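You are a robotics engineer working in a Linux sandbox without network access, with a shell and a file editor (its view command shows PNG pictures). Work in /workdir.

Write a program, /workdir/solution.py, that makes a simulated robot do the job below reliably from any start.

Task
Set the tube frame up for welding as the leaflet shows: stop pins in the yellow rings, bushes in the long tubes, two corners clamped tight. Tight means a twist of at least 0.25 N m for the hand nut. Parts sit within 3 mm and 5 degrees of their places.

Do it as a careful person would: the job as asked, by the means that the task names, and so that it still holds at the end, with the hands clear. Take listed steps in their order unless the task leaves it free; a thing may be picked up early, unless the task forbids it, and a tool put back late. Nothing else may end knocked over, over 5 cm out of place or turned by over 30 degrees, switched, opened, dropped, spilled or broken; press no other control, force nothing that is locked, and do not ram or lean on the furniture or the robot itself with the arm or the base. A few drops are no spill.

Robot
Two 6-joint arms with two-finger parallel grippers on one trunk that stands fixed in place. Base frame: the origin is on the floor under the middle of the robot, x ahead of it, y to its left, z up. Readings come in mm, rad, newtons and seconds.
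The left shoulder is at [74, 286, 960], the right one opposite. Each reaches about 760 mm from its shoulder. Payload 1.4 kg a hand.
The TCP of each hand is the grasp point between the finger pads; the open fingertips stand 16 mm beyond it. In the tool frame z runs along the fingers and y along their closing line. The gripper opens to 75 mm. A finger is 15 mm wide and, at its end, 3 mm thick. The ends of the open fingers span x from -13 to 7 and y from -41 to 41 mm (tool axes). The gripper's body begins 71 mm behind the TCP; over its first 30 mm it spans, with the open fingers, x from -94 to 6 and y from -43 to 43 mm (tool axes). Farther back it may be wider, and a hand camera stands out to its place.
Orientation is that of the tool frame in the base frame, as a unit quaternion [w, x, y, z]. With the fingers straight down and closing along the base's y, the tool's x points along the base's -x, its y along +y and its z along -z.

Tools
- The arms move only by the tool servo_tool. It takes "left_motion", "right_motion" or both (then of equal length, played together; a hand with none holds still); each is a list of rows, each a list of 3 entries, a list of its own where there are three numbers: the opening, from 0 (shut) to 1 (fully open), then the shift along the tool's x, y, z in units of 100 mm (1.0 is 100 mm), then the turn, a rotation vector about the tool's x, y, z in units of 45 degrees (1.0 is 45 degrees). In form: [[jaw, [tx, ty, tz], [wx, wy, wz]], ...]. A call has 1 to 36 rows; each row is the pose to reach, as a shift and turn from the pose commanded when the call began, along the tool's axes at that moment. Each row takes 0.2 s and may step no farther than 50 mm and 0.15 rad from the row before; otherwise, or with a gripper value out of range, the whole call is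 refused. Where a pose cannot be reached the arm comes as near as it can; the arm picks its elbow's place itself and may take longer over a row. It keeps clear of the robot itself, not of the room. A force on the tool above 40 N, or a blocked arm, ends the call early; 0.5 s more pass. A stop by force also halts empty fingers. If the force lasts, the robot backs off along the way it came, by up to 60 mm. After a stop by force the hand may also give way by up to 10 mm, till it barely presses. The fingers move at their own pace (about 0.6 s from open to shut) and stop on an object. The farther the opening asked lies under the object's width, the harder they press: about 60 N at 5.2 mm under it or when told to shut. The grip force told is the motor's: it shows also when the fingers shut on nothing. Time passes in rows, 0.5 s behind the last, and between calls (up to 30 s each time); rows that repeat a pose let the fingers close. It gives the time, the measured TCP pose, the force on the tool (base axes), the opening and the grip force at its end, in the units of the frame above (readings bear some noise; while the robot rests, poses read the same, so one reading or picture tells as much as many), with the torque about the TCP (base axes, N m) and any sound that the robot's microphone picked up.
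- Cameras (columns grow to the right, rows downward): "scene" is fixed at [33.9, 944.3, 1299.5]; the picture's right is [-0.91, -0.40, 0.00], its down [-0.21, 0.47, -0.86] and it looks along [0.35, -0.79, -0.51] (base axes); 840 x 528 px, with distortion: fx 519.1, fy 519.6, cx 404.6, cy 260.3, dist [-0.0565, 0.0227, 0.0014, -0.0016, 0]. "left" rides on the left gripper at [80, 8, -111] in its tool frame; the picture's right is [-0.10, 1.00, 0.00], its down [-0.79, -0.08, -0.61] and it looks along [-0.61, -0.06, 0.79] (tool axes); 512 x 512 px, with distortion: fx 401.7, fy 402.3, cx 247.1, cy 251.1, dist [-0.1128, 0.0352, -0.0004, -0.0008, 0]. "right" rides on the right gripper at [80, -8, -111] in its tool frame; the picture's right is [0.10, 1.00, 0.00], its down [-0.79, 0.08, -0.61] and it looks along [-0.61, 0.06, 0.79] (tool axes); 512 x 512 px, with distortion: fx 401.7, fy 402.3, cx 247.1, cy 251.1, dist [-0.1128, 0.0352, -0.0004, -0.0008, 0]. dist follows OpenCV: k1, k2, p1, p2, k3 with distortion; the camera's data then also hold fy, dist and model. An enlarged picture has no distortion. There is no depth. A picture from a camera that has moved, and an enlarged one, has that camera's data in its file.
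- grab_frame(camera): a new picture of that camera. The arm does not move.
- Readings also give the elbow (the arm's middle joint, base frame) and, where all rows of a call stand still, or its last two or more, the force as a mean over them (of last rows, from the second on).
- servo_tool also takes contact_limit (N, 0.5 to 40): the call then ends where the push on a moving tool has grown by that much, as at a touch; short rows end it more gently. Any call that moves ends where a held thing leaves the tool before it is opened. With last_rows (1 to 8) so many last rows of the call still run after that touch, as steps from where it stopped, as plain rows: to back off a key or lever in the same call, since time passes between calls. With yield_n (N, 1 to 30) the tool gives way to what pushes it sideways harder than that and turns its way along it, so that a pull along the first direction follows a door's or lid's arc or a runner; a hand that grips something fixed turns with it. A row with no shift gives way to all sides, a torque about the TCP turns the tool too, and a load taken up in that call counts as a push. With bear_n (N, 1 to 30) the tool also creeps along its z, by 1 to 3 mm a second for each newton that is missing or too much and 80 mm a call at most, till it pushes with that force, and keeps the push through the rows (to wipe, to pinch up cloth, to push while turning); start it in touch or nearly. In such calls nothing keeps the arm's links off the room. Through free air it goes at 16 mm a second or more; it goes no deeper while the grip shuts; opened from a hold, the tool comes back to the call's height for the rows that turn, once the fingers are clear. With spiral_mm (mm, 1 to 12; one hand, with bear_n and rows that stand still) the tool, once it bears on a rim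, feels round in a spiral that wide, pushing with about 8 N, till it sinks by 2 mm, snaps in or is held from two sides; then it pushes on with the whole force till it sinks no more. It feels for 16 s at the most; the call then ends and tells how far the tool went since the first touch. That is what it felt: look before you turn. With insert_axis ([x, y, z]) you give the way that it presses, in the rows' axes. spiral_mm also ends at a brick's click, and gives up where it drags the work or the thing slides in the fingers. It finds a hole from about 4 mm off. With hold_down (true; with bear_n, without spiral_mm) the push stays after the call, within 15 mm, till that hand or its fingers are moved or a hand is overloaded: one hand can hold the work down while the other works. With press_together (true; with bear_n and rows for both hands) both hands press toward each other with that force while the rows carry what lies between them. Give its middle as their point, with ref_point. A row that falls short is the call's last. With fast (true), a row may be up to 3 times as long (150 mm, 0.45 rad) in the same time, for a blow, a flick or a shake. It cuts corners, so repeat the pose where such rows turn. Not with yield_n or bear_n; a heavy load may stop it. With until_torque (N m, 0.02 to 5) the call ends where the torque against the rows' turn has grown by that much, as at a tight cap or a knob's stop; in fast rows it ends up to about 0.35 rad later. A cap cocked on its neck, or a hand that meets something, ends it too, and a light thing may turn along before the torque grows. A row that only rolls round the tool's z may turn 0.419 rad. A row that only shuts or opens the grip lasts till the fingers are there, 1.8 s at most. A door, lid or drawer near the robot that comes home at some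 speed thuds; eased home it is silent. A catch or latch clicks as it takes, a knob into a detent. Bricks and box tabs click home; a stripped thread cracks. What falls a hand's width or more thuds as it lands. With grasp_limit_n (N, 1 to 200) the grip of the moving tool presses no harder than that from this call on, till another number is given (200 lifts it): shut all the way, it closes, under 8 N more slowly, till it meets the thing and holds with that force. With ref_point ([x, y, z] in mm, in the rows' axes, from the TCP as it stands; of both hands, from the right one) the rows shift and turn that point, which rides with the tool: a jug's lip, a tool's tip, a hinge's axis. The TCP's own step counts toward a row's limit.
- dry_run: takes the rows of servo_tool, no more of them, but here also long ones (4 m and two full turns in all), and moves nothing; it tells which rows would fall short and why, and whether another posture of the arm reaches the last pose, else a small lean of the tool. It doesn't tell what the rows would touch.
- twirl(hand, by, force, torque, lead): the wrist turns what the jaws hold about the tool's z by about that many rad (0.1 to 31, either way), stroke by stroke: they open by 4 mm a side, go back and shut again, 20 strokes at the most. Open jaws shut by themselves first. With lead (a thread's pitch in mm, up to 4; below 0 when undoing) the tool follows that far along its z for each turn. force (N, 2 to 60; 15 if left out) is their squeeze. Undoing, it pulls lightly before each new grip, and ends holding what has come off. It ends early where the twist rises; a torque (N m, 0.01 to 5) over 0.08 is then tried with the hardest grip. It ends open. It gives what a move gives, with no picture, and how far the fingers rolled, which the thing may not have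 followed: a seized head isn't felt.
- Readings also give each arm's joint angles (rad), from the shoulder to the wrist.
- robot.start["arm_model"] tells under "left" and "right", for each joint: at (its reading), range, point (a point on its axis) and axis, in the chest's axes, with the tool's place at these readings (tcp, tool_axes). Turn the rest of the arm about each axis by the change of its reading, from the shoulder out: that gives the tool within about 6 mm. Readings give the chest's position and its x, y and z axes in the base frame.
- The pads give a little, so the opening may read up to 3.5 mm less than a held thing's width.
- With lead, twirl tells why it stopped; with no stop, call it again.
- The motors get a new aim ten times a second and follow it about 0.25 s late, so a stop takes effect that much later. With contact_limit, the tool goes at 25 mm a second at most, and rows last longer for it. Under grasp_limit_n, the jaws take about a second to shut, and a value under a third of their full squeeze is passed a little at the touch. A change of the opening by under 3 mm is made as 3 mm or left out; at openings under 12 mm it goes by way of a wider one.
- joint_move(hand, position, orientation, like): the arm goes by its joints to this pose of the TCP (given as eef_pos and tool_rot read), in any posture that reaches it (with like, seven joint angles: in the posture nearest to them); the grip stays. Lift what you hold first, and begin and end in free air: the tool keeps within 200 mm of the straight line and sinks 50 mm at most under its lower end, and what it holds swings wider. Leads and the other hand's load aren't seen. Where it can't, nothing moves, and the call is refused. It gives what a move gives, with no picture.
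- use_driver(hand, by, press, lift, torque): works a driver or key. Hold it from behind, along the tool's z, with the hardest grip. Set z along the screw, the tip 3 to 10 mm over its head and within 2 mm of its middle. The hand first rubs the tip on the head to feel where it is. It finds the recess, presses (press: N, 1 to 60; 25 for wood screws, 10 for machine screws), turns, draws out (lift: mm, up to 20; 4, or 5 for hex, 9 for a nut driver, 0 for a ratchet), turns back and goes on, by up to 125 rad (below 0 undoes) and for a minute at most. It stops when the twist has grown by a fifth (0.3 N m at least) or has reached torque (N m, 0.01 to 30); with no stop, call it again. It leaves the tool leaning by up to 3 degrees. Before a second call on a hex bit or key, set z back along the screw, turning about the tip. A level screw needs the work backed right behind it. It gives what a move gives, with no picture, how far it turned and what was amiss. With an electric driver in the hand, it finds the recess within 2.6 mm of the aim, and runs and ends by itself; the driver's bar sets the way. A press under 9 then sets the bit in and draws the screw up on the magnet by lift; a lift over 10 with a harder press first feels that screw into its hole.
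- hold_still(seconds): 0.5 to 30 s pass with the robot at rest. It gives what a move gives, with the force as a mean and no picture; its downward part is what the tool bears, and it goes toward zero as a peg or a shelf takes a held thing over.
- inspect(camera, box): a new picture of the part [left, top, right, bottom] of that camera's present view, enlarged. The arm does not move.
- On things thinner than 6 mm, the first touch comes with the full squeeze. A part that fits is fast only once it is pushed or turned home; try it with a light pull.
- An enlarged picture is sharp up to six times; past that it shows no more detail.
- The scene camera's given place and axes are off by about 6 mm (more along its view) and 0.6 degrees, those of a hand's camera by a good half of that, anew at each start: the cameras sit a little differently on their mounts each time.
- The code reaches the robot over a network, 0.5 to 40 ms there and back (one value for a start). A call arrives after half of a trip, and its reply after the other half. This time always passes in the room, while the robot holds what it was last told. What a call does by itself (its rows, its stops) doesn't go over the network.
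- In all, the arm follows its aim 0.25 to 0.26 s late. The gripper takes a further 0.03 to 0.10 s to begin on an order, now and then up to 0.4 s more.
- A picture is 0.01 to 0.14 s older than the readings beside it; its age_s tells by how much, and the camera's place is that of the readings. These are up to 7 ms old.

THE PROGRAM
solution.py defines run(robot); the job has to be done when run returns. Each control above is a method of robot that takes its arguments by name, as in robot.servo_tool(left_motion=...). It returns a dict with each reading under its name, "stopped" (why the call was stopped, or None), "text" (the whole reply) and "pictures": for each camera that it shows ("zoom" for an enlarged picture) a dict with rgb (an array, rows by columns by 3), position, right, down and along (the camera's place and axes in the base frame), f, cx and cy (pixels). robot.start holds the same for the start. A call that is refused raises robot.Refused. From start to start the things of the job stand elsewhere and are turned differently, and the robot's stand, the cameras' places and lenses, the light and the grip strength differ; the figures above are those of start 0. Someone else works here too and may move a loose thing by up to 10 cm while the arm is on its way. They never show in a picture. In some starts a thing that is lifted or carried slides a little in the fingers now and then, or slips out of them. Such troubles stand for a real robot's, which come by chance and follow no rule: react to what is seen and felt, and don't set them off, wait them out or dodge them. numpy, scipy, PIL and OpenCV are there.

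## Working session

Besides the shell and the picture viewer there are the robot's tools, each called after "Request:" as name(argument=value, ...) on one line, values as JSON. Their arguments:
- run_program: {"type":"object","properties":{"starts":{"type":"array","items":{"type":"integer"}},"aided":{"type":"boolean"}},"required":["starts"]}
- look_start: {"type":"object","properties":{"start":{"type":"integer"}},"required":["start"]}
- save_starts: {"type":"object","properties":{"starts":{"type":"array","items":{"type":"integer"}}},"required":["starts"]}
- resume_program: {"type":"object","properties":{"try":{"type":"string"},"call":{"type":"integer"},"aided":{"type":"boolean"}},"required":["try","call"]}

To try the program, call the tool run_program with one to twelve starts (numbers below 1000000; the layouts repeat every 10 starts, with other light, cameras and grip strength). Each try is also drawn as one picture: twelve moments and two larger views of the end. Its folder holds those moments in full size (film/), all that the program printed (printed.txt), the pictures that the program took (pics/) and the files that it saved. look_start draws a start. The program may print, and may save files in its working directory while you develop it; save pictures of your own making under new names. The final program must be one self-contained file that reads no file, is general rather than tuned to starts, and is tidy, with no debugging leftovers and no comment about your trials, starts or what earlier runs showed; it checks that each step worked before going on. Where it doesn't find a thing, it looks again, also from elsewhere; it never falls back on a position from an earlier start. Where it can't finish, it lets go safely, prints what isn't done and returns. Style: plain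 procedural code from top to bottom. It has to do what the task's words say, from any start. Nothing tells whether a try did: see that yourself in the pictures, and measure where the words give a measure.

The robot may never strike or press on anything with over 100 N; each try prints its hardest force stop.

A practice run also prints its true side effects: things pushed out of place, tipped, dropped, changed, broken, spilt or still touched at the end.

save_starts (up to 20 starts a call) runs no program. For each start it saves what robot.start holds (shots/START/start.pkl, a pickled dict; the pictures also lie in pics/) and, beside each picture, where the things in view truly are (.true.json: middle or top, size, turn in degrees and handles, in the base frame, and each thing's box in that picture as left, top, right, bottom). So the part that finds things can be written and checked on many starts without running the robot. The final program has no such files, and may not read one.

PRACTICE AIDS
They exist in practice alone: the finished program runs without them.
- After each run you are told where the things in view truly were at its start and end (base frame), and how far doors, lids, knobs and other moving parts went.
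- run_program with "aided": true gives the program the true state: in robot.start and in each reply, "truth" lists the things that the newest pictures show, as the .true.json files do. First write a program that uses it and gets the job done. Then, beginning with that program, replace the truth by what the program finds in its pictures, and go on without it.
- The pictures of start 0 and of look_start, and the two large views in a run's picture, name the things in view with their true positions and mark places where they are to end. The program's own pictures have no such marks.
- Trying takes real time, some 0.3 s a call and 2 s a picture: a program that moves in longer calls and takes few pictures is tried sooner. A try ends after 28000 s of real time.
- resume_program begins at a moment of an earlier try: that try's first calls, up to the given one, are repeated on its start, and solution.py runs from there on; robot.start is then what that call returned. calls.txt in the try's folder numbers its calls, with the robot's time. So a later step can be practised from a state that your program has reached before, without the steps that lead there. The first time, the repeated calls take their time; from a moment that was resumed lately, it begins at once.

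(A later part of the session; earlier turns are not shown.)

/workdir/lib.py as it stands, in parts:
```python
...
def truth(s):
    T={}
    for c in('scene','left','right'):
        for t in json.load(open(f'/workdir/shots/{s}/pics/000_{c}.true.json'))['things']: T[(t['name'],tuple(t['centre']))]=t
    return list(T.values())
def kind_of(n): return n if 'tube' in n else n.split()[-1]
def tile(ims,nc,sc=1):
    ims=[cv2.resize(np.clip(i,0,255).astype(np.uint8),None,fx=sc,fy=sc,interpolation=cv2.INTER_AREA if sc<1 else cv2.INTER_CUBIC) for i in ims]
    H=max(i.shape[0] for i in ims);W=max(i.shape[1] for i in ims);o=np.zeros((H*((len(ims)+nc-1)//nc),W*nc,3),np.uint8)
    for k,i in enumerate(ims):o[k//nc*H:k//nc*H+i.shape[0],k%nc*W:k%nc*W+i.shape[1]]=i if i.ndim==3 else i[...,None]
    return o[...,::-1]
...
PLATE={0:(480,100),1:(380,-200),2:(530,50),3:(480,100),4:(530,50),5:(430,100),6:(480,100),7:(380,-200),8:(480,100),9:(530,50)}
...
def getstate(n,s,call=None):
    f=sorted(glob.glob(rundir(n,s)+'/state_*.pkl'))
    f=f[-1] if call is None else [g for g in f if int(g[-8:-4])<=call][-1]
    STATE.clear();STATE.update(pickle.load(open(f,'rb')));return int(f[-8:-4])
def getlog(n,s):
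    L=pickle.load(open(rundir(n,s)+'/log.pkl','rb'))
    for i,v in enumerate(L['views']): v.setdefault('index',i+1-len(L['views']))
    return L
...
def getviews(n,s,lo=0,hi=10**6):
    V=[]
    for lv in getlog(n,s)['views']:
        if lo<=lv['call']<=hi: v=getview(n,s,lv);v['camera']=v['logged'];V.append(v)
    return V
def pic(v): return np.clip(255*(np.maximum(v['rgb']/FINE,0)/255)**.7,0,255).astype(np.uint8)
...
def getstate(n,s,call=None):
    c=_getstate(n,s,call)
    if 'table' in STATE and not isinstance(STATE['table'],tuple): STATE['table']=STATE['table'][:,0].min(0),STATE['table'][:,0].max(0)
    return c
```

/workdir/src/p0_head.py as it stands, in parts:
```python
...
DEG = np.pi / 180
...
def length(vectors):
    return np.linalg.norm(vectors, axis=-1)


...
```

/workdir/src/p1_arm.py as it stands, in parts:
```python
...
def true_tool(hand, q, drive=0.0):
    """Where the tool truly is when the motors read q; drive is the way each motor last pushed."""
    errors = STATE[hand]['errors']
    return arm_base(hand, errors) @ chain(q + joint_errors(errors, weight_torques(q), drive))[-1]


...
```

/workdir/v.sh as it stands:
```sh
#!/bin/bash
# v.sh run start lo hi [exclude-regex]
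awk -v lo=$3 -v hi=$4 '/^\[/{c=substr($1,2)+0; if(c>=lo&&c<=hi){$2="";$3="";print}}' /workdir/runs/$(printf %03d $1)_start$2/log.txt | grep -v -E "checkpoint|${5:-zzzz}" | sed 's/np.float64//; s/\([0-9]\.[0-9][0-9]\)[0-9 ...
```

```bash
cd /workdir; cat > t62.py <<'E'
from lib import *
getstate(22,52,860)
V=getviews(22,52,828,872)
print([(v['call'],v['hand'],round(v['width'],1)) for v in V])
cv2.imwrite('/tmp/m.png',tile([pic(v) for v in V],3,0.8))
L=getlog(22,52)
for m in L['moves']:
    if 835<=m['call']<=875: print(m['call'],m['hand'],m['jaw'],m['width'],m['force'],(m['commands'][-1]-m['read'])/DEG, true_tool(m['hand'],m['read'])[:3,3], m['read']/DEG)
E
python3 t62.py
```

```text
[(828, 'left', 0.0), (831, 'left', 41.1), (864, 'left', 24.8), (867, 'left', 25.6), (871, 'right', 0.0)]
835 left 41 41.1 [1.3, -0.2, -0.5] [-0.01  0.83 -0.68  0.17 -0.12  0.21] [77.07 57.97 15.17] [ -7.99  75.79  34.9   54.34 146.07  75.78]
836 left 41 41.1 [4.2, 0.3, -1.2] [ 0.04  0.52 -1.95  1.18  0.63  0.3 ] [77.22 56.94 10.04] [ -8.04  76.1   35.59  53.12 146.31  75.69]
837 left 41 41.1 [-7.3, -1.0, 1.5] [ 0.    0.95 -0.46  0.29  0.51 -0.32] [82.06 56.08 27.18] [ -8.    75.67  32.77  55.42 146.57  76.31]
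838 left 41 41.1 [-1.7, 0.4, 0.4] [ 0.02 -0.1   1.67 -1.56  0.56 -0.78] [77.96 55.87 20.52] [ -8.02  76.72  32.1   56.39 146.83  76.08]
839 left 0 24.8 [3.9, -0.9, 1.0] [-0.    0.11 -0.25  0.71  0.38 -0.08] [78.29 55.54 14.73] [ -8.    76.51  34.01  54.12 147.01  75.39]
840 left 0 24.8 [-7.9, -1.1, -0.6] [ 0.12 -0.39 -0.4  -0.64  1.56 -0.06] [78.7  56.46 14.99] [ -7.86  77.11  32.77  55.12 147.19  75.8 ]
841 left 0 24.8 [-5.0, -0.8, -1.9] [ 0.35 -0.6   0.31 -1.16  1.31 -0.15] [79.71 57.77 15.31] [ -7.71  78.08  30.7   56.6  147.23  76.32]
842 left 0 24.8 [-0.6, -1.0, -2.2] [ 0.36 -0.91  0.07 -0.98  0.95 -0.27] [80.99 61.1  15.49] [ -7.37  78.75  29.23  57.69 147.19  76.6 ]
843 left 0 24.8 [0.9, -1.8, -2.0] [ 0.46 -0.49 -1.16  0.14  1.06 -0.21] [80.92 61.3  15.66] [ -7.35  78.74  29.21  57.77 147.18  76.62]
844 left 0 24.8 [0.6, 0.2, -3.5] [ 0.28 -0.97 -0.03 -0.57  1.26 -0.32] [80.51 61.34 16.96] [ -7.35  79.09  28.18  58.73 147.19  76.61]
845 left 0 24.8 [-7.5, -0.9, -2.6] [ 0.14 -0.08 -2.44  1.01  1.41 -0.33] [78.29 61.07 16.08] [ -7.38  78.49  29.62  58.22 147.29  76.49]
846 left 0 24.8 [7.2, 0.5, 0.8] [ 0.   -0.34 -1.    0.17  1.63 -0.18] [78.46 60.56 15.79] [ -7.4   78.76  29.19  58.3  147.4   76.2 ]
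847 left 0 24.8 [-6.3, -0.1, -1.0] [-0.08  0.58 -2.37  0.6   2.07 -0.54] [77.03 59.31 15.68] [ -7.53  78.42  29.92  58.08 147.48  76.32]
848 left 0 24.8 [4.9, 1.7, 1.5] [-0.27 -0.62  0.11 -0.51  2.24 -0.05] [78.29 57.98 15.64] [ -7.61  79.4   28.02  58.8  147.64  75.98]
849 left 0 24.8 [-8.0, 2.2, -2.9] [-0.45  1.33 -3.53  1.1   2.71 -0.18] [76.57 57.39 15.48] [ -7.69  78.5   29.9   57.91 147.69  75.99]
850 left 0 24.8 [-8.3, 1.3, 0.6] [-0.57  0.03 -0.61 -0.39  2.93 -0.45] [79.45 56.66 17.92] [ -7.72  78.91  28.59  58.21 147.72  76.34]
851 left 0 24.8 [6.3, 1.4, -1.0] [-0.51 -1.13  0.1  -1.05  2.97  0.03] [78.79 54.58 16.88] [ -7.91  79.82  27.    59.09 147.81  76.08]
852 left 0 24.8 [6.2, 1.1, -1.9] [-0.53  0.05 -2.13  0.27  2.87 -0.2 ] [76.5  54.81 15.61] [ -7.91  79.22  28.49  58.61 147.89  75.98]
853 left 0 24.8 [-6.2, 0.3, -3.0] [-0.36 -0.22 -1.31 -0.44  2.75 -0.49] [77.13 54.99 15.61] [ -7.88  79.39  28.17  58.72 147.89  76.2 ]
854 left 0 24.8 [6.9, 1.0, 0.7] [-0.23 -0.36 -1.24 -0.44  2.4   0.1 ] [77.75 55.02 13.63] [ -7.84  79.92  27.61  58.61 148.01  75.7 ]
855 left 0 24.8 [-2.2, 1.1, -2.1] [-0.2   0.62 -1.93 -0.13  1.95  0.01] [77.89 54.94 14.73] [ -7.73  79.58  28.29  58.09 148.5   75.58]
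856 left 0 24.8 [6.6, 0.5, 1.3] [-0.09  0.78 -1.98  0.7   0.28 -0.03] [75.9  56.56 11.94] [ -7.61  79.39  29.21  58.   148.42  75.79]
857 left 41 40.8 [2.5, 0.2, 0.1] [-0.12  1.04 -1.99  1.   -0.21  0.07] [77.37 55.61 15.52] [ -7.57  79.12  29.22  57.7  148.91  75.69]
858 left 41 40.9 [-4.7, -0.6, 1.2] [-0.26  0.49  1.14  1.21 -0.45 -0.76] [55.04 59.61 21.19] [ -7.44  80.3   25.23  67.9  149.15  76.52]
859 left 41 40.9 [-5.7, 0.5, 0.5] [-0.22  0.62  0.68  0.45 -0.41 -0.75] [51.09 59.84 20.29] [ -7.48  80.17  25.68  68.66 149.11  76.51]
860 left 41 40.9 [-5.3, 0.3, 1.8] [-0.23  0.58  0.76  0.42 -0.43 -0.74] [51.14 59.85 20.31] [ -7.47  80.21  25.61  68.69 149.13  76.5 ]
861 left 0 24.8 [5.1, -0.9, -3.8] [-0.46 -2.6  -0.32 -1.78 -1.47 -0.38] [-37.92 159.75 164.47] [-19.73  35.11  68.97  66.79  82.97  58.5 ]
862 left 0 24.8 [6.1, -2.1, -1.5] [-0.48 -2.43  0.04 -1.2  -1.42 -0.39] [-34.24 158.7  167.44] [-19.71  34.93  68.61  66.21  82.91  58.51]
863 left 0 24.8 [5.9, -1.1, -2.0] [-0.47 -2.42  0.04 -1.21 -1.42 -0.38] [-34.28 158.7  167.44] [-19.72  34.93  68.62  66.22  82.91  58.5 ]
865 left 0 25.5 [-9.7, 22.0, 12.3] [ -6.28   4.43  -0.46 -19.91  17.03   3.4 ] [-37.43 112.43 103.27] [-23.34  54.09  49.8   76.11  85.5   39.34]
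868 left 0 24.8 [5.3, -0.9, -4.1] [ 0.33 -2.45 -0.45  0.46 -0.36 -0.16] [-68.86 279.14 141.37] [ 0.21 41.24 63.93 76.34 87.08 26.89]
869 left 0 24.8 [1.8, 2.3, -4.6] [ 0.32 -1.84 -0.36 -0.01  0.43 -0.36] [-312.6   458.97  221.24] [54.71  6.82 93.21 77.97 89.69  0.09]
870 right 0 0.0 [-4.7, -1.0, -1.5] [ 0.16  0.8  -0.82  0.31 -0.41  0.21] [ -54.48 -141.07  176.14] [18.6  41.68 56.08 72.71 78.2  57.63]
872 right 0 0.0 [0.3, -0.6, 1.5] [ 0.18  0.71  0.08 -0.27  0.4  -0.65] [ 24.06 -32.72 145.08] [ 45.69  49.07  64.2   24.3  125.73 -45.62]
874 right 0 0.0 [0.7, -0.1, -0.5] [-0.25 -0.76  0.16  0.56 -0.18  0.33] [ -20.21 -436.75  176.14] [ -2.26  29.02  77.55  49.63 108.52 -24.18]
875 right 0 0.0 [0.5, -1.5, 1.0] [-0.02 -0.48  0.07  0.44 -0.19  0.37] [-311.65 -560.55  225.3 ] [-55.32   6.41  92.6   77.81  89.78  -0.29]
```

View /tmp/m.png

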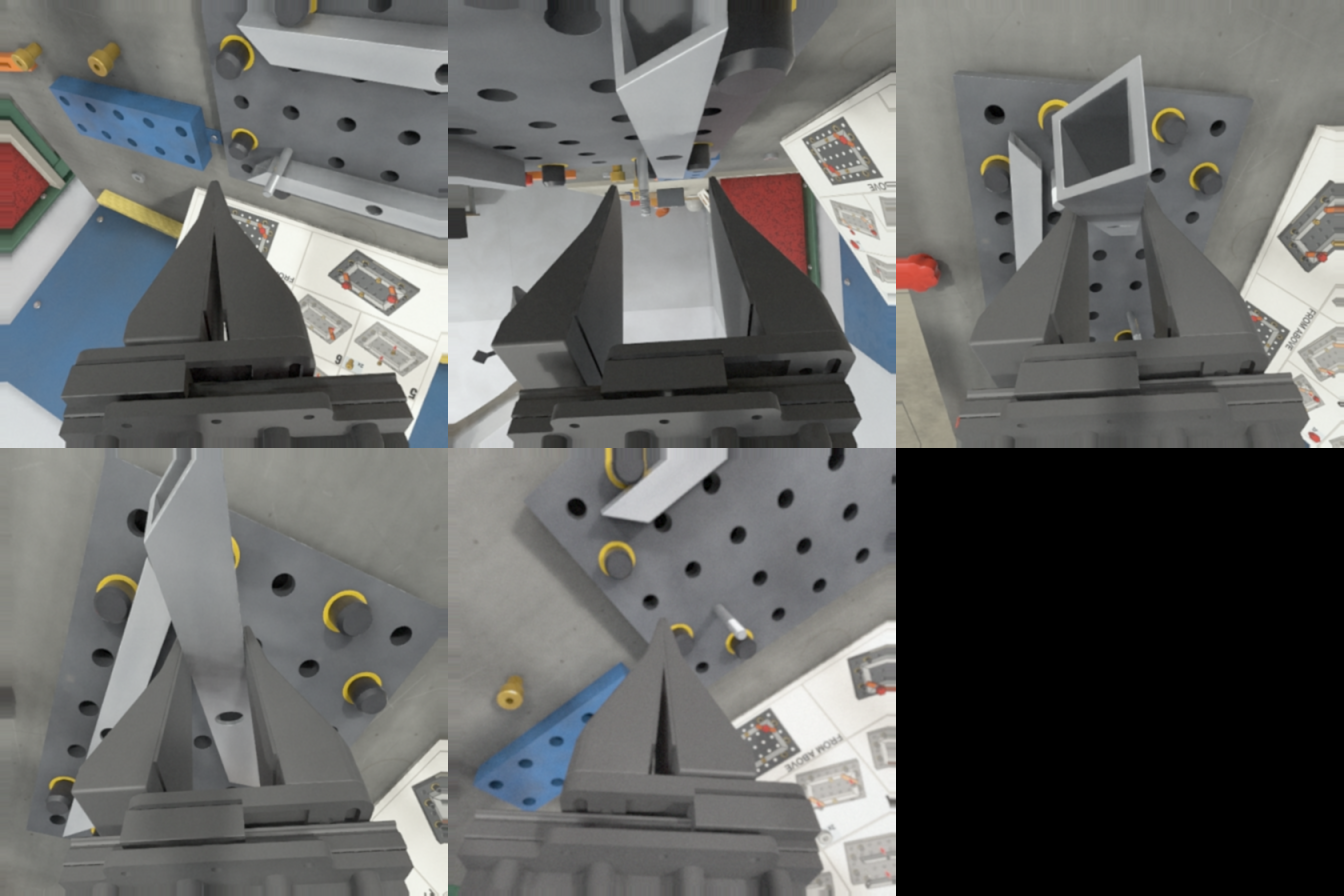

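```bash
cd /workdir; for s in 50 51 52 53 54 55 56 57 58 59; do echo == $s; ./v.sh 22 $s 0 2000 | grep -E "NUDGE|wanted|INSPECT" | awk '{if($2=="NUDGE"){print; k=$3} else if($2=="wanted"){print} else if($NF+0>=0 && $(NF-1)>1.05) print}' | cut -c1-110; done 2>&1 | head -150
```

```text
== 50
== 51
[409 INSPECT long tube 1.0 [-67.63 1. 12.45] 89.88 7.74 0.12
[409 NUDGE long tube right [-0. 0. 7.5] [8]
[416 wanted [-7.67 -1. ] 0.12
[552 INSPECT short tube 0.93 [ 1.13 -125.65 12.53] 179.83 1.18 0.17
[627 INSPECT short tube 0.89 [ 1.05 -125.66 12.52] 179.79 1.11 0.21
[930 INSPECT short tube 0.94 [ 1.31 -125.71 12.47] 179.78 1.38 0.22
== 52
[735 INSPECT long tube 1.03 [72.66 -1.71 12.45] -89.59 3.15 0.41
[735 INSPECT long tube 1.0 [-69.88 -2.63 12.49] 89.73 6.02 0.27
[735 NUDGE long tube right [-3.42 0. 8.93] [8]
[740 wanted [-5.42 2.63] 0.27
[753 NUDGE long tube left [-58.29 0. 6.29] [8]
[766 wanted [2.64 1.71] -0.41
[793 INSPECT long tube 1.02 [74.92 2.52 12.47] -90.39 2.55 0.39
[793 INSPECT long tube 1.01 [-75.69 1.16 12.47] 90.04 1.22 0.04
[793 NUDGE long tube left [-33.42 0. 8.25] [8]
[803 wanted [ 0.38 -2.52] 0.39
[828 INSPECT long tube 1.03 [75.03 -2.27 12.47] -89.9 2.29 0.1
[828 INSPECT long tube 1.01 [-75.74 1.3 12.5 ] 90.02 1.37 0.02
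[828 NUDGE long tube left [-58.29 0. 6.29] [8]
[839 wanted [0.27 2.27] -0.1
[871 INSPECT long tube 0.83 [-75.77 1.05 12.51] 90.01 1.15 0.01
== 53
== 54
[396 INSPECT long tube 0.99 [-71.45 -0.77 12.53] 90.07 3.93 0.07
[396 INSPECT long tube 1.02 [72.26 -0.9 12.47] -90.34 3.17 0.34
[396 NUDGE long tube left [ 0. -0. 7.5] [8]
[401 wanted [-3.85 0.77] -0.07
[409 NUDGE long tube left [-20. 0. 7.86] [8]
[418 wanted [3.04 0.9 ] 0.34
[438 INSPECT long tube 1.02 [72.68 -0.75 12.5 ] -90.1 2.73 0.1
[438 NUDGE long tube left [-20. 0. 7.86] [8]
[445 wanted [2.62 0.75] 0.1
[473 INSPECT long tube 1.01 [74.28 0.32 12.48] -89.49 1.07 0.51
== 55
[371 INSPECT long tube 1.01 [74.29 -1.55 12.49] -89.74 1.85 0.26
[371 INSPECT long tube 1.05 [-70.87 -2.01 12.52] 90.04 4.87 0.04
[371 NUDGE long tube right [-16.74 0. 8.47] [8]
[377 wanted [-4.43 2.01] -0.04
[396 NUDGE long tube left [ 0. -0. 7.5] [8]
[403 wanted [1.01 1.55] -0.26
[424 INSPECT long tube 1.02 [75.49 1.05 12.45] -90.01 1.06 0.01
[580 INSPECT short tube 0.9 [ -1.39 -125.19 12.42] 179.78 1.39 0.22
[633 INSPECT short tube 0.96 [ -1.12 -125.13 12.44] 179.76 1.14 0.24
[921 INSPECT short tube 0.81 [ -1.58 -125.09 12.44] 179.83 1.6 0.17
== 56
[416 INSPECT long tube 1.01 [74.03 -1.17 12.49] -89.71 1.73 0.29
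[416 INSPECT long tube 1.03 [-71.31 -0.94 12.49] 89.76 4.1 0.24
[416 NUDGE long tube left [ 0. -0. 7.5] [8]
[421 wanted [-3.99 0.94] 0.24
[436 NUDGE long tube left [-16.74 0. 8.13] [8]
[443 wanted [1.27 1.17] -0.29
[459 INSPECT long tube 1.01 [75.59 -1.15 12.46] -90.12 1.19 0.12
[576 INSPECT short tube 0.93 [ -1.05 -125.39 12.52] -179.66 1.06 0.34
[645 INSPECT long tube 0.99 [75.59 -1.07 12.42] -90.13 1.12 0.13
[645 INSPECT short tube 0.96 [ -1.44 -125.39 12.5 ] -179.7 1.45 0.3
[1002 INSPECT short tube 0.83 [ -1.16 -125.43 12.49] -179.57 1.16 0.43
== 57
[361 INSPECT long tube 0.99 [-69.74 -0.93 12.5 ] 90.42 5.64 0.42
[361 NUDGE long tube right [-0. 0. 7.5] [8]
[367 wanted [-5.56 0.93] -0.42
[500 INSPECT short tube 0.94 [ 1.29 125.4 12.47] 0.1 1.3 0.1
[500 INSPECT short tube 0.94 [ 2.42 -125.82 12.45] 179.87 2.48 0.13
[500 NUDGE short tube right [16.74 -0. 8.47] [8]
[505 wanted [-2.42 0.52] 0.13
[527 INSPECT short tube 0.98 [ 1.85 125.39 12.48] -0.02 1.85 0.02
[527 INSPECT short tube 0.73 [ 1.11 -125.24 12.54] -179.9 1.12 0.1
[527 NUDGE short tube left [-16.74 0. 8.47] [8]
[533 wanted [-1.85 -0.09] 0.02
[557 INSPECT short tube 1.02 [ 1.04 -125.07 12.49] -179.8 1.06 0.2
== 58
[386 INSPECT long tube 1.02 [-70.91 -1.33 12.46] 90.18 4.58 0.18
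[386 INSPECT long tube 1.02 [73.57 -0.82 12.47] -89.62 1.91 0.38
[386 NUDGE long tube right [-3.42 0. 8.93] [8]
[393 wanted [-4.39 1.33] -0.18
[411 NUDGE long tube left [-1.74 0. 8.13] [8]
[418 wanted [1.73 0.82] -0.38
[432 INSPECT long tube 1.02 [-76.09 0.91 12.49] 90.0 1.2 0.0
[551 INSPECT long tube 1.03 [-76.04 0.9 12.49] 90.0 1.17 0.0
[551 INSPECT short tube 0.98 [ -1.97 -125.53 12.48] -179.8 1.98 0.2
[551 INSPECT short tube 0.94 [ 1.98 125.46 12.5 ] -0.08 1.98 0.08
[551 NUDGE short tube left [ 3.42 -0. 8.93] [8]
[563 wanted [1.97 0.23] -0.2
[574 NUDGE short tube left [-0. 0. 7.5] [8]
[579 wanted [-1.98 -0.16] 0.08
[597 INSPECT long tube 1.03 [-76.11 0.96 12.44] 89.96 1.25 0.04
[597 INSPECT short tube 0.97 [ 1.1 125.78 12.43] 0.18 1.2 0.18
[652 INSPECT long tube 1.03 [-76.03 0.9 12.43] 90.0 1.16 0.0
[1054 INSPECT long tube 0.99 [-76.1 0.91 12.47] 89.99 1.21 0.01
== 59
[388 INSPECT long tube 1.02 [-69.62 -2.51 12.5 ] 90.03 6.21 0.03
[388 NUDGE long tube left [ 0. -0. 7.5] [8]
[394 wanted [-5.68 2.51] -0.03
```

```bash
cd /workdir; for s in 50 51 52 54 55 56 57 58 59; do echo == $s; ./v.sh 22 $s 0 2000 'trim|settled|sight' | awk '/MOVE long/{p=1} p{print} /PUT long/{p=0}' | grep -E "MOVE|grip|dip|pushed|PUT"| cut -c1-130; done 2>&1 | head -120
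```

```text
== 50
[442 MOVE long tube [107.34 256.32 -21.5 ] [-75.3 0. ] left 0.7 [20/0>20/0 gaps [8, 8]]
[454 grip 0.96 1.08 [0.06 0.18 1.08 0.17]
[465 dip [ 2.12 4.74 10.78] [ 3.1 2.43 -1.42 0.1 0.27 0.04] [-0.06 -0.88 -0.72 0.69 -0.78 -0.05]
[470 PUT long tube 1.09 [-0. 0. -0.18] [ 6.43 -3.21 0.24]
== 51
[345 MOVE long tube [ -0.06 219.77 -21.5 ] [-75.3 0. ] right 0.1 [0/0>0/0 gaps [8, 8]]
[356 grip 0.84 0.96 [ 0.22 0.28 0.43 -0.23]
[369 dip [-0.32 5.77 10.37] [-0.73 4.32 0.33 0.11 -0.25 0.25] [ 0.01 0.69 -0.32 -2.06 -0.35 0.9 ]
[373 PUT long tube 1.08 [-0. 0. -0.17] [7.62 1.42 0.4 ]
[373 MOVE long tube [ 32.96 291.34 -21.5 ] [75.3 0. ] right 1.1 [19/0>20/0 gaps [8, 8]]
[382 grip 0.99 1.06 [-0.12 0.19 0.57 -0.06]
[397 dip [-1.06 3.1 7.61] [-0.71 1.51 -0.66 -0.02 0.04 0.11] [-0.11 0.15 -1.14 -0.01 0.34 0.09]
[401 PUT long tube 1.08 [-0. -0. -0.14] [0.21 0.4 0.69]
== 52
[669 MOVE long tube [-23.74 226.15 -21.5 ] [-75.3 0. ] left 0.1 [0/0>0/0 gaps [8, 8]]
[681 grip 0.94 0.95 [ 0.49 0.1 -0.42 -0.41]
[694 dip [2.44 3.99 7.77] [ 1.05 2.3 -0.42 0.03 0.31 0.11] [-0.06 -0.05 -0.49 0.49 -1.41 0.19]
[698 PUT long tube 1.08 [ 0. 0. -0.32] [ 5.49 -2.09 0.52]
[698 MOVE long tube [ 58.64 280.35 -21.5 ] [75.3 0. ] left 3.4 [29/0>32/12 gaps [8, 8]]
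[710 grip 0.94 0.94 [-0.28 0.09 0.12 0.04]
[723 dip [1.98 2.68 8.41] [ 2.17 2.16 0.28 -0.2 -0.74 0.12] [-0.09 -0.15 -1.52 -1.96 0.86 0.17]
[727 PUT long tube 1.08 [ 0. -0. 0.32] [-2.61 -1.21 0.24]
== 54
[344 MOVE long tube [-39.05 242.01 -21.5 ] [-75.3 0. ] left 0.1 [0/0>0/0 gaps [8, 8]]
[355 grip 0.83 0.96 [-0.65 0.37 0.3 -0.15]
[362 dip [2.95 3.68 9.99] [ 0.75 1.01 2. -0.59 0.84 -0.05] [-0.03 0.5 -0.55 0.71 -1.46 -0.11]
[363 pushed [ 0.86 0.62 1.78 -0.52 0.85 -0.03] [-0.02 0.48 -0.56 0.53 -1.49 -0.11]
[368 PUT long tube 1.07 [0. 0. 0.04] [ 3.95 -0.72 -0.01]
[368 MOVE long tube [ -9.34 294.52 -21.5 ] [75.3 0. ] left 3.7 [29/0>32/12 gaps [8, 8]]
[378 grip 0.82 1.07 [0.36 0.38 0.45 0.22]
[385 dip [0.58 2.06 7.82] [ 0.71 1.09 0.2 -0.08 0.04 0.07] [-0.03 -0.55 -1.31 -2.03 1.65 0.46]
[390 PUT long tube 1.08 [-0. -0. -0.39] [-3.04 -0.34 0.24]
== 55
[319 MOVE long tube [-24.08 298.1 -21.5 ] [75.3 0. ] left 0.7 [19/0>20/0 gaps [8, 8]]
[328 grip 0.79 0.99 [-0.23 -0.49 0.05 0.08]
[337 dip [0.38 2.26 8.01] [ 1.85 1.2 -0.62 -0.06 0.37 0.09] [ 0.01 -0.07 -1.04 -0.1 0.48 -0.09]
[342 PUT long tube 1.08 [0. 0. 0.17] [-1.01 -1.26 0.03]
[342 MOVE long tube [-24.63 198.37 -21.5 ] [-75.3 0. ] left 4.5 [11/-6>9/0 gaps [3, 8]]
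[350 grip 0.68 0.92 [-0.66 -0.56 0.72 -0.21]
[359 dip [1.19 3.7 9.52] [ 1.35 1.47 -0.37 -0.18 0.29 0.07] [-0.11 0.52 -0.74 -0.21 -0.55 -0.25]
[363 PUT long tube 1.09 [0. 0. 0.05] [ 4.5 -1.73 0.23]
== 56
[358 MOVE long tube [ 43.93 216.63 -21.5 ] [-75.3 0. ] left 0.1 [0/0>0/0 gaps [8, 8]]
[368 grip 0.88 0.91 [-0.63 0.15 0.63 -0.31]
[383 dip [2.07 3.61 8.05] [ 1.07 0.62 0.34 -0.16 0.43 0.12] [-0.06 0.69 -0.89 0.98 -1.62 -0.17]
[387 PUT long tube 1.09 [-0. 0. -0.26] [ 3.95 -0.91 -0.08]
[387 MOVE long tube [ 40.06 307.04 -21.5 ] [75.3 0. ] left 1.4 [30/0>29/0 gaps [8, 8]]
[396 grip 0.88 0.91 [ 0.44 -0. -0.47 -0.01]
[405 dip [0.95 3.18 9.86] [-0.41 1.71 -0.83 0.38 -0.35 -0.55] [-0.17 -0.39 -0.37 -1.4 1.53 -0.11]
[410 PUT long tube 1.08 [-0. -0. 0.05] [-1.15 -0.52 0.35]
== 57
[266 MOVE long tube [ 20.82 230.11 -21.5 ] [75.3 0. ] right 0.1 [0/0>0/0 gaps [8, 8]]
[279 grip 0.96 0.98 [-0.32 0.04 0.35 -0.41]
[296 dip [ 1.8 -3.88 9.33] [ 1.48 -3.54 -0.89 0.16 -0.48 -0.11] [-0.19 0.41 -0.78 -0.02 1.7 -0.11]
[301 PUT long tube 1.09 [-0. 0. 0.09] [ 0.54 -0.09 0.11]
[301 MOVE long tube [ 23.55 509.71 -21.5 ] [-25. 275.] left 2.6 [0/0>0/0 gaps [8, 8]]
[312 grip 0.97 0.99 [ 0.19 0.3 0.02 -0.82]
[316 dip [ 3.18 -1.5 6.46] [ 2.21 -0.88 0.71 -0.46 -0.37 0.11] [ 0.08 0.54 -0.41 0.89 0.85 -0.08]
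[321 PUT long tube 1.08 [ 0. -0. -0.08] [ 3.18 -0.61 -0.15]
[321 MOVE long tube [-21.82 274.39 -21.5 ] [-75.3 0. ] right 0.1 [0/0>0/0 gaps [8, 8]]
[333 grip 0.94 0.95 [-1.48 -0.02 0.2 -0.13]
[347 dip [ 3.73 -5.34 8.61] [-0.61 -1.72 -0.7 -0.72 0.03 -0.26] [-0.2 0.85 -0.49 0.28 1.38 0.01]
[352 PUT long tube 1.09 [ 0. -0. 0.44] [ 5.44 -1.02 -0.15]
== 58
[294 MOVE long tube [-80.05 222.39 -21.5 ] [75.3 0. ] left 1.1 [20/0>20/0 gaps [8, 8]]
[306 grip 0.98 1.03 [ 0.25 -0.16 0.39 0.07]
[318 dip [ 1.62 5.26 12.63] [ 0.91 2.16 0.1 -0.32 -0.23 0.04] [-0.07 -0.22 -1.01 -0.74 0.64 -0.18]
[322 PUT long tube 1.08 [-0. -0. 0.37] [-1.66 -0.49 0.3 ]
[322 MOVE long tube [120.74 296.16 -21.5 ] [ 75. 325.] left 3.0 [20/0>20/0 gaps [8, 8]]
[334 grip 0.73 1.01 [-0.59 -0.42 0.34 -0.06]
[338 dip [0.39 3.69 7.89] [ 1.05 1.35 -1.26 0.05 0.01 0.07] [ 0.06 -0.09 -0.42 -0.38 0.39 -0.01]
[342 PUT long tube 1.08 [-0. -0. -0.32] [ 3.9 -0.59 -0.09]
[342 MOVE long tube [ 78.9 324.41 -21.5 ] [-75.3 0. ] left 0.2 [0/0>0/0 gaps [8, 8]]
[354 grip 0.91 0.96 [-0.22 -0.24 0.45 -0.12]
[370 dip [2.75 3.58 9. ] [ 0.07 0.52 -1.2 -0.23 0.8 -0.08] [-0.09 0.45 -0.73 0.59 -1.42 0.03]
[375 PUT long tube 1.09 [ 0. -0. 0.1] [ 4.43 -1.2 0.1 ]
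== 59
[318 MOVE long tube [ 13.65 221.12 -21.5 ] [-75.3 0. ] left 0.2 [10/0>9/0 gaps [8, 8]]
[334 grip 0.83 0.98 [-1. 0.22 0.87 -0.28]
[347 dip [2.77 4.96 9.96] [ 2.49 2.12 1.55 -0.25 0.23 -0.13] [-0.06 0.01 -0.54 -0.28 -0.64 -0.11]
[351 PUT long tube 1.09 [ 0. 0. -0.05] [ 5.78 -1.88 0.91]
[351 MOVE long tube [ 3.04 306.88 -21.5 ] [75.3 0. ] left 4.0 [0/0>-17/-18 gaps [8, 5]]
[362 grip 0.98 0.97 [-0.57 0.35 0.37 -0.26]
[374 dip [-0.77 -3.23 9.92] [-2.31 -2.05 -0.49 -0.25 0.64 0.11] [-0.07 -0.61 0.1 -2.41 1.24 0.24]
[379 PUT long tube 1.09 [ 0. 0. -0.37] [-0.88 -0.77 0.31]
```

```bash
cd /workdir; ./v.sh 22 59 0 2000 'trim|settled|sight|dip|pushed|grip|closed|shove' 170 | awk '{c=substr($1,2)+0; if(c>300) print}' | head -90; cat runs/022_start59/printed.txt | tail -5
```

```text
[318 PUT pin 0.94 [ 0. -0. -0.] [ 1.69 -0.59 -1.25]
[318 MOVE long tube [ 13.65 221.12 -21.5 ] [-75.3 0. ] left 0.2 [10/0>9/0 gaps [8, 8]]
[322 seen long tube 1.08 [ 0. -0. -0.14] [-0.23 -0.08 0.19]
[351 PUT long tube 1.09 [ 0. 0. -0.05] [ 5.78 -1.88 0.91]
[351 MOVE long tube [ 3.04 306.88 -21.5 ] [75.3 0. ] left 4.0 [0/0>-17/-18 gaps [8, 5]]
[354 seen long tube 1.07 [ 0. -0. -0.14] [-0.28 1.77 -0.16]
[379 PUT long tube 1.09 [ 0. 0. -0.37] [-0.88 -0.77 0.31]
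[388 INSPECT long tube 1.02 [74.38 -0.35 12.5 ] -90.26 0.98 0.26
[388 INSPECT long tube 1.02 [-69.62 -2.51 12.5 ] 90.03 6.21 0.03
[388 NUDGE long tube left [ 0. -0. 7.5] [8]
[390 seen long tube 1.09 [ 0. 0. -0.08] [0.07 0.19 0.1 ]
[394 wanted [-5.68 2.51] -0.03
[423 INSPECT long tube 1.01 [74.56 -0.09 12.46] -90.36 0.74 0.36
[423 INSPECT long tube 1.01 [-75.09 -0.94 12.49] 89.6 0.96 0.4
[423 MOVE short tube [ 42.15 458.52 -21.5 ] [ 0. 125.3] left 2.2 [11/-6>9/0 gaps [8, 8]]
[428 seen short tube 1.09 [-0. -0. 0.03] [ 0.88 1.97 -1.24]
[449 PUT short tube 1.09 [-0. -0. 0.07] [-2.16 0.29 0.57]
[449 MOVE short tube [-132.46 469.56 -21.5 ] [ -0. -125.3] left 2.2 [35/0>35/0 gaps [8, 8]]
[451 seen short tube 1.08 [-0. -0. -0.12] [ 0.17 1.54 -0.99]
[473 PUT short tube 1.03 [ 0. 0. -0.1] [-0.31 -0.37 0.16]
[473 MOVE bush [ 83.25 -560.45 -15. ] [-75.09 -0.94] right 1.4 [29/0>29/0 gaps [8, 8]]
[478 seen bush 1.0 [-0. -0. 0.] [ 1.09 -1.5 -1.14]
[496 MISS 0 [0.79 0.63] -3.39 news [ 0.77 0.26 -0.5 ]
[507 PUT bush 1.0 [-0. -0. 0.] [ 1.01 -0.16 -1.31]
[507 MOVE bush [ 149.96 -127.79 -15. ] [74.56 -0.09] right 3.1 [43/0>44/0 gaps [5, 8]]
[509 seen bush 0.14 [0. 0. 0.] [-5.39 -8.63 -3.83]
[509 MISHAP a bush is not where it should be
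[519 REVIEWED 3 {'bush': 0} [('bush', (0.94), array([ 203., -203., -23.]), array([ 0.55, -0.81, 0.19]))]
[519 DRAG bush [ 202.57 -202.93 -23. ] [ 0.55 -0.81 0.19] right 20.88 17.59 8 [-38.97 -22.5 0. ] [ 30. 50. -90.]
[521 seen bush 0.99 [-0. 1.37 0.27] [ 1.29 0.2 -2.26]
[524 touch [-3.29 -0.64 3.78 0.44 0.43 -0.12] [-0.06 1.21 -0.37 -0.31 -0.14 0.35]
[525 drawn [-1.18 -1.68 -2.8 ] [-0.21 0.15 0.51 1.99 0.13 0.08]
[536 REVIEWED 3 {'bush': 0} [('bush', (0.92), array([ 175., -211., -23.]), array([ 0.49, -0.85, 0.19]))]
[536 DRAGGED [ 174.6 -210.63 -23. 29.66 0.49 -0.85 0.19] [ 163.59 -225.43 -23. 34.16 0.55 -0.81 0.19]
[536 DRAG bush [ 174.6 -210.63 -23. ] [ 0.49 -0.85 0.19] right 18.18 17.03 24 [-22.5 38.97 0. ] [ 0. 45. -60.]
[539 seen bush 0.93 [ 0. -0.36 -0.07] [ 2.01 -0.8 -2.3 ]
[545 touch [-1.57 1.3 -1.61 -0.21 0.92 0.24] [-0.15 1.26 -0.62 -0.72 -0.36 -0.07]
[546 drawn [-4.51 3. -0.69] [ 0.51 -0.51 0.98 1.86 -0.75 0.7 ]
[558 REVIEWED 3 {'bush': 0} [('bush', (0.95), array([ 156., -178., -23.]), array([ 0.5 , -0.85, 0.19]))]
[558 DRAGGED [ 155.89 -178.24 -23. 30.37 0.5 -0.85 0.19] [ 152.1 -171.65 -23. 29.66 0.49 -0.85 0.19]
[558 DRAG bush [ 155.89 -178.24 -23. ] [ 0.5 -0.85 0.19] right 20.3 19.33 24 [ 8.55 -23.49 0. ] [ 50. 40. -45.]
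[561 seen bush 1.0 [-0. 2.45 0.48] [ 0.42 0.68 -1.64]
[565 touch [-0.43 -2.9 5.12 0.63 -0.4 -0.04] [-0.1 1.57 -0.2 0.51 -0.54 -0. ]
[566 drawn [-0.91 -1.69 -0.83] [-0.44 1.48 -0.49 1.69 0.15 -0.58]
[577 REVIEWED 3 {'bush': 0} [('bush', (0.9), array([ 153., -193., -23.]), array([ 0.45, -0.87, 0.19]))]
[577 DRAGGED [ 152.85 -192.59 -23. 27.59 0.45 -0.87 0.19] [ 164.44 -201.74 -23. 30.37 0.5 -0.85 0.19]
[577 DRAG bush [ 152.85 -192.59 -23. ] [ 0.45 -0.87 0.19] right 18.67 17.11 24 [-23.49 -8.55 0. ] [350. 40. 75.]
[580 seen bush 1.0 [0. 1.16 0.22] [ 1.13 -0.21 -1.42]
[583 touch [ 1.82 -2.22 -2.43 0.43 0.25 0.22] [-0.06 1.29 -0.28 0.01 -0.06 0. ]
[584 drawn [-1.28 -0.77 2.39] [-0.29 -0.36 0.47 2.76 -0.43 -0.61]
[594 REVIEWED 3 {'bush': 0} [('bush', (0.83), array([ 140., -195., -23.]), array([ 0.09, -0.98, 0.19]))]
[594 DRAGGED [ 139.73 -194.94 -23. 4.97 0.09 -0.98 0.19] [ 129.36 -201.14 -23. 27.59 0.45 -0.87 0.19]
[594 DRAG bush [ 139.73 -194.94 -23. ] [ 0.09 -0.98 0.19] right 19.58 18.6 24 [24.62 4.34 0. ] [ 20. 30. -75.]
[596 seen bush 0.85 [0. 0.3 0.06] [-0.04 -0.31 -0.91]
[598 touch [-1.07 1.17 -0.41 -0.12 -0.1 0.33] [-0.14 0.83 0.34 -0.45 0.04 0.06]
[599 drawn [5. 5.73 3.12] [ 0.05 1.39 -0.49 -0.37 -0.6 -0.34]
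[608 REVIEWED 3 {'bush': 0} [('bush', (0.91), array([ 155., -188., -23.]), array([ 0.45, -0.87, 0.19]))]
[608 DRAGGED [ 154.7 -187.65 -23. 27.12 0.45 -0.87 0.19] [ 164.35 -190.6 -23. 4.97 0.09 -0.98 0.19]
[608 DRAG bush [ 154.7 -187.65 -23. ] [ 0.45 -0.87 0.19] right 19.83 16.72 8 [-21.65 -12.5 0. ] [ 50. 40. -75.]
[611 seen bush 1.0 [-0. -0.72 -0.14] [ 0.02 0.8 -1.59]
[614 touch [-0.67 2.43 -2.79 -0.37 -0.06 0.68] [-0.14 1.05 0.05 -0.24 -0.28 -0.05]
[615 drawn [0.89 1.75 5.21] [-0.27 -0.54 0.77 1.39 -0.35 -0.12]
[627 REVIEWED 3 {'bush': 0} [('bush', (0.9), array([ 135., -192., -23.]), array([-0.09, -0.98, 0.19]))]
[627 DRAGGED [ 134.93 -191.52 -23. -5.28 -0.09 -0.98 0.19] [ 133.05 -200.15 -23. 27.12 0.45 -0.87 0.19]
[627 DRAG bush [ 134.93 -191.52 -23. ] [-0.09 -0.98 0.19] right 19.18 18.46 24 [23.49 -8.55 0. ] [ 40. 35. -15.]
[630 seen bush 0.96 [-0. -1.06 -0.21] [ 2.12 -0.68 -2. ]
[635 touch [-0.9 0.91 -0.6 -0.26 0.26 0.43] [-0.1 0.86 0.49 -0.69 -0.06 0.01]
[636 drawn [ 7.36 -4.68 1.75] [-0.58 1.39 -0.31 -0.66 0.67 -0.77]
[646 REVIEWED 3 {'bush': 0} [('bush', (0.96), array([ 151., -194., -23.]), array([ 0.15, -0.97, 0.19]))]
[646 DRAGGED [ 151.39 -193.83 -23. 8.59 0.15 -0.97 0.19] [ 158.42 -200.07 -23. -5.28 -0.09 -0.98 0.19]
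[646 DRAG bush [ 151.39 -193.83 -23. ] [ 0.15 -0.97 0.19] right 19.07 17.41 24 [-23.49 -8.55 0. ] [20. 40. 90.]
[650 seen bush 1.0 [-0. -0.38 -0.07] [ 2.76 -1.23 -1.63]
[655 touch [ 0.12 2.37 4.88 -0.54 -0.58 0.21] [-0.14 1.21 -0.23 -0.05 -0.36 -0.05]
[656 drawn [-1.43 -3.03 -1.74] [-0.35 -0.43 0.82 1.77 0.02 -0.62]
[666 REVIEWED 3 {'bush': 0} [('bush', (0.9), array([ 142., -196., -23.]), array([ 0.07, -0.98, 0.19]))]
[666 DRAGGED [ 141.9 -195.59 -23. 4.19 0.07 -0.98 0.19] [ 127.89 -202.38 -23. 8.59 0.15 -0.97 0.19]
[666 DRAG bush [ 141.9 -195.59 -23. ] [ 0.07 -0.98 0.19] right 19.84 19.14 24 [24.62 4.34 0. ] [ 20. 30. -75.]
[669 seen bush 0.97 [-0. 0.1 0.02] [ 0.67 -0.6 -2.18]
[673 touch [-0.14 -1.43 3.6 0.25 0.44 0.08] [-0.14 1.06 0.11 -0.38 -0.21 0.05]
[674 drawn [4.98 6.03 1.61] [ 0.05 1.38 -0.07 -0.75 -0.67 -0.52]
[688 REVIEWED 3 {'bush': 0} [('bush', (0.95), array([ 155., -195., -23.]), array([ 0.2 , -0.96, 0.19]))]
[688 DRAGGED [ 155.13 -194.74 -23. 11.48 0.2 -0.96 0.19] [ 166.52 -191.25 -23. 4.19 0.07 -0.98 0.19]
[688 DRAG bush [ 155.13 -194.74 -23. ] [ 0.2 -0.96 0.19] right 17.91 16.6 24 [-24.62 -4.34 0. ] [ 40. 40. -75.]
[693 seen bush 1.0 [-0. 0.74 0.14] [ 0.39 3.95 -1.29]
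[697 touch [-0.46 -1.07 -0.12 0.16 -0.96 0.18] [ 0.06 0.35 0.77 -0.87 -0.22 0.05]
[698 drawn [-7.03 1.53 0.51] [ 0.21 -0.8 0.89 3.82 0. 0.45]
[708 REVIEWED 3 {'bush': 0} [('bush', (0.89), array([ 141., -191., -23.]), array([-0.02, -0.98, 0.19]))]
[708 DRAGGED [ 140.88 -191.33 -23. -1.23 -0.02 -0.98 0.19] [ 130.51 -199.08 -23. 11.48 0.2 -0.96 0.19]
[708 DRAG bush [ 140.88 -191.33 -23. ] [-0.02 -0.98 0.19] right 20.95 19.81 24 [ 21.65 -12.5 0. ] [ 20. 40. -15.]
[710 seen bush 0.96 [-0. -0.76 -0.15] [ 2.33 -1.27 -2.66]
Not done: 1 of 2 of the kind bush are not set.
Not done: 2 of 2 of the kind bar are not set.
Not done: 2 of 2 of the kind washer are not set.
Not done: 2 of 2 of the kind nut are not set.
```

```bash
cd /workdir; cat > t63.py <<'E'
from lib import *
for L in range(10):
    TR=truth(L)
    print(L,PLATE[L])
    for t in TR:
        k=kind_of(t['name'])
        if k in('pin','bush','washer','nut','bar','long tube','short tube','rack'):
            c=np.array(t['centre'])-[*PLATE[L],774]
            r=min(length(np.array(t['centre'][:2])-[60,s*300]) for s in(1,-1))
            if k=='pin' and c[2]>0 and t['tilt']<5: continue
            print('   ',k,c.round(),'r=%d'%r,'tilt %d'%t['tilt'] if t['tilt']>5 else '', t.get('turn') if k in ('bar','long tube','short tube','rack') or t['tilt']>5 else '',end=';')
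    print()
E
python3 t63.py 2>&1 | tr -s ' '
```

```text
0 (480, 100)
 pin [-167. -207. -14.] r=318 ; pin [ 220. -270. -14.] r=653 ; pin [ 25. -474. -14.] r=451 ; pin [ 16. -348. -14.] r=439 ; pin [ 206. -376. -14.] r=626 ; pin [ -82. -415. -14.] r=338 ; pin [ 75. -497. -22.] r=504 tilt 90 None; pin [ 187. -341. -22.] r=609 tilt 90 None; long tube [ -3. 193. -22.] r=417 None; long tube [107. 256. -22.] r=529 None; short tube [-103. 466. -22.] r=413 None; short tube [ 95. 345. -22.] r=535 None; bush [ 145. -554. -15.] r=585 ; bar [ 10. -258. -27.] r=452 None; washer [ 260. -474. -30.] r=684 ; bush [ 162. -434. -23.] r=582 tilt 79 None;
1 (380, -200)
 pin [161. 68. -14.] r=509 ; pin [-164. -125. -14.] r=157 ; pin [-134. -405. -14.] r=357 ; pin [ -20. -316. -14.] r=369 ; pin [ 13. -461. -14.] r=491 ; pin [ 165. -494. -14.] r=624 ; pin [ -70. -342. -14.] r=347 ; pin [ 17. -330. -22.] r=408 tilt 90 None; long tube [ 34. 291. -22.] r=411 None; long tube [ 0. 220. -22.] r=425 None; short tube [ 60. 513. -22.] r=380 None; short tube [120. 367. -22.] r=459 None; bush [ 217. -365. -15.] r=598 ; bar [ 55. -553. -27.] r=588 None; washer [ -43. -519. -30.] r=502 ; bush [ -79. -197. -15.] r=259 ;
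2 (530, 50)
 pin [ -21. -190. -14.] r=476 ; pin [-190. -267. -14.] r=292 ; pin [ -40. -371. -14.] r=430 ; pin [ -89. -354. -14.] r=381 ; pin [ -49. -438. -14.] r=430 ; pin [ 170. -374. -14.] r=640 ; pin [ 252. -454. -22.] r=729 tilt 90 None; pin [ -66. -268. -14.] r=412 ; long tube [ 59. 280. -22.] r=529 None; long tube [-24. 226. -22.] r=446 None; short tube [128. 424. -22.] r=622 None; short tube [-99. 383. -22.] r=394 None; bush [ 7. -417. -15.] r=481 ; bar [ 41. -552. -27.] r=549 None; washer [ -57. -497. -30.] r=438 ; bush [ -10. -325. -15.] r=460 ;
3 (480, 100)
 pin [ -32. -457. -14.] r=392 ; pin [ 30. -403. -14.] r=450 ; pin [194. -95. -22.] r=681 tilt 90 None; pin [ 172. -194. -14.] r=626 ; pin [-169. -322. -14.] r=262 ; pin [ 54. -495. -22.] r=483 tilt 90 None; pin [ 217. -462. -14.] r=640 ; pin [-121. -309. -14.] r=312 ; long tube [-21. 291. -22.] r=409 None; long tube [ 46. 215. -22.] r=466 None; short tube [ 71. 497. -22.] r=573 None; short tube [-113. 346. -22.] r=339 None; bush [ 275. -377. -15.] r=695 ; bar [ 234. -289. -27.] r=663 None; washer [ 162. -139. -30.] r=637 ; bush [ 217. -514. -15.] r=647 ;
4 (530, 50)
 pin [-199. -160. -14.] r=330 ; pin [ -73. -202. -14.] r=423 ; pin [ 201. -265. -14.] r=676 ; pin [ -28. -276. -14.] r=448 ; pin [-149. -235. -14.] r=340 ; pin [-139. -368. -14.] r=331 ; pin [ 195. -348. -14.] r=665 ; pin [ 211. -445. -14.] r=687 ; long tube [ -8. 295. -22.] r=464 None; long tube [-38. 242. -22.] r=432 None; short tube [ 88. 480. -22.] r=603 None; short tube [ 39. 378. -22.] r=524 None; bush [ -29. -369. -15.] r=441 ; bar [ 63. -516. -27.] r=558 None; washer [-173. -354. -30.] r=297 ; bush [ -55. -441. -15.] r=424 ;
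5 (430, 100)
 pin [ 19. -318. -14.] r=397 ; pin [ -97. -477. -14.] r=283 ; pin [ -85. -335. -14.] r=292 ; pin [ 203. -287. -14.] r=584 ; pin [ 69. -339. -3.] r=443 ; pin [ 63. -540. -14.] r=455 ; pin [ 16. -239. -14.] r=418 ; pin [-149. -267. -14.] r=257 ; long tube [-24. 298. -22.] r=359 None; long tube [-25. 198. -22.] r=345 None; short tube [-70. 524. -22.] r=441 None; short tube [-105. 388. -22.] r=324 None; bush [-135. -393. -15.] r=235 ; bar [-160. -143. -27.] r=331 None; washer [ -22. -398. -30.] r=348 ; bush [ 62. -201. -23.] r=475 tilt 79 None;
6 (480, 100)
 pin [158. -37. -14.] r=624 ; pin [ 74. -198. -14.] r=533 ; pin [ -88. -313. -14.] r=343 ; pin [ -95. -396. -14.] r=325 ; pin [ -65. -232. -14.] r=392 ; pin [ -29. -388. -14.] r=391 ; pin [ 170. -295. -14.] r=599 ; pin [ 178. -519. -14.] r=609 ; long tube [ 39. 306. -22.] r=471 None; long tube [ 44. 217. -22.] r=464 None; short tube [ 44. 523. -22.] r=565 None; short tube [-25. 378. -22.] r=433 None; bush [ 60. -535. -15.] r=498 ; bar [-158. -109. -27.] r=391 None; washer [ -60. -475. -30.] r=367 ; bush [-184. -200. -15.] r=309 ;
7 (380, -200)
 pin [-133. -194. -14.] r=209 ; pin [ -24. -461. -14.] r=466 ; pin [ 154. -137. -14.] r=475 ; pin [ 134. -514. -14.] r=614 ; pin [ 182. -336. -14.] r=554 ; pin [ -88. -333. -14.] r=328 ; pin [ 79. -519. -14.] r=578 ; pin [ -89. -403. -14.] r=381 ; long tube [ 24. 510. -22.] r=344 None; long tube [ 21. 230. -22.] r=434 None; short tube [ 14. 429. -22.] r=341 None; short tube [142. 339. -22.] r=489 None; bush [ 206. -275. -15.] r=554 ; bar [ 17. -246. -27.] r=367 None; washer [ 271. -378. -30.] r=653 ; bush [-124. -274. -15.] r=262 ;
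8 (480, 100)
 pin [-108. -356. -14.] r=315 ; pin [ -55. -202. -14.] r=415 ; pin [-166. -275. -14.] r=283 ; pin [ -33. -481. -14.] r=395 ; pin [ -77. -402. -14.] r=343 ; pin [-179. -441. -14.] r=244 ; pin [ 34. -381. -14.] r=454 ; pin [ 217. -344. -14.] r=639 ; long tube [119. 295. -22.] r=547 None; long tube [-80. 222. -22.] r=340 None; short tube [ 67. 481. -22.] r=562 None; short tube [-106. 371. -22.] r=357 None; bush [ 273. -498. -15.] r=699 ; bar [ -7. -297. -27.] r=425 None; washer [-162. -486. -30.] r=271 ; bush [ -52. -317. -15.] r=377 ;
9 (530, 50)
 pin [ -10. -508. -14.] r=486 ; pin [ -34. -239. -14.] r=449 ; pin [ -41. -462. -14.] r=443 ; pin [ -58. -402. -14.] r=415 ; pin [-188. -192. -14.] r=323 ; pin [ 65. -511. -14.] r=558 ; pin [ 85. -192. -14.] r=577 ; pin [ 6. -425. -22.] r=481 tilt 90 None; long tube [ 2. 309. -22.] r=475 None; long tube [ 14. 221. -22.] r=484 None; short tube [ 41. 460. -22.] r=552 None; short tube [-132. 471. -22.] r=403 None; bush [ 150. -128. -15.] r=658 ; bar [ 226. -398. -27.] r=697 None; washer [-159. -327. -30.] r=311 ; bush [ 82. -561. -15.] r=590 ;
```

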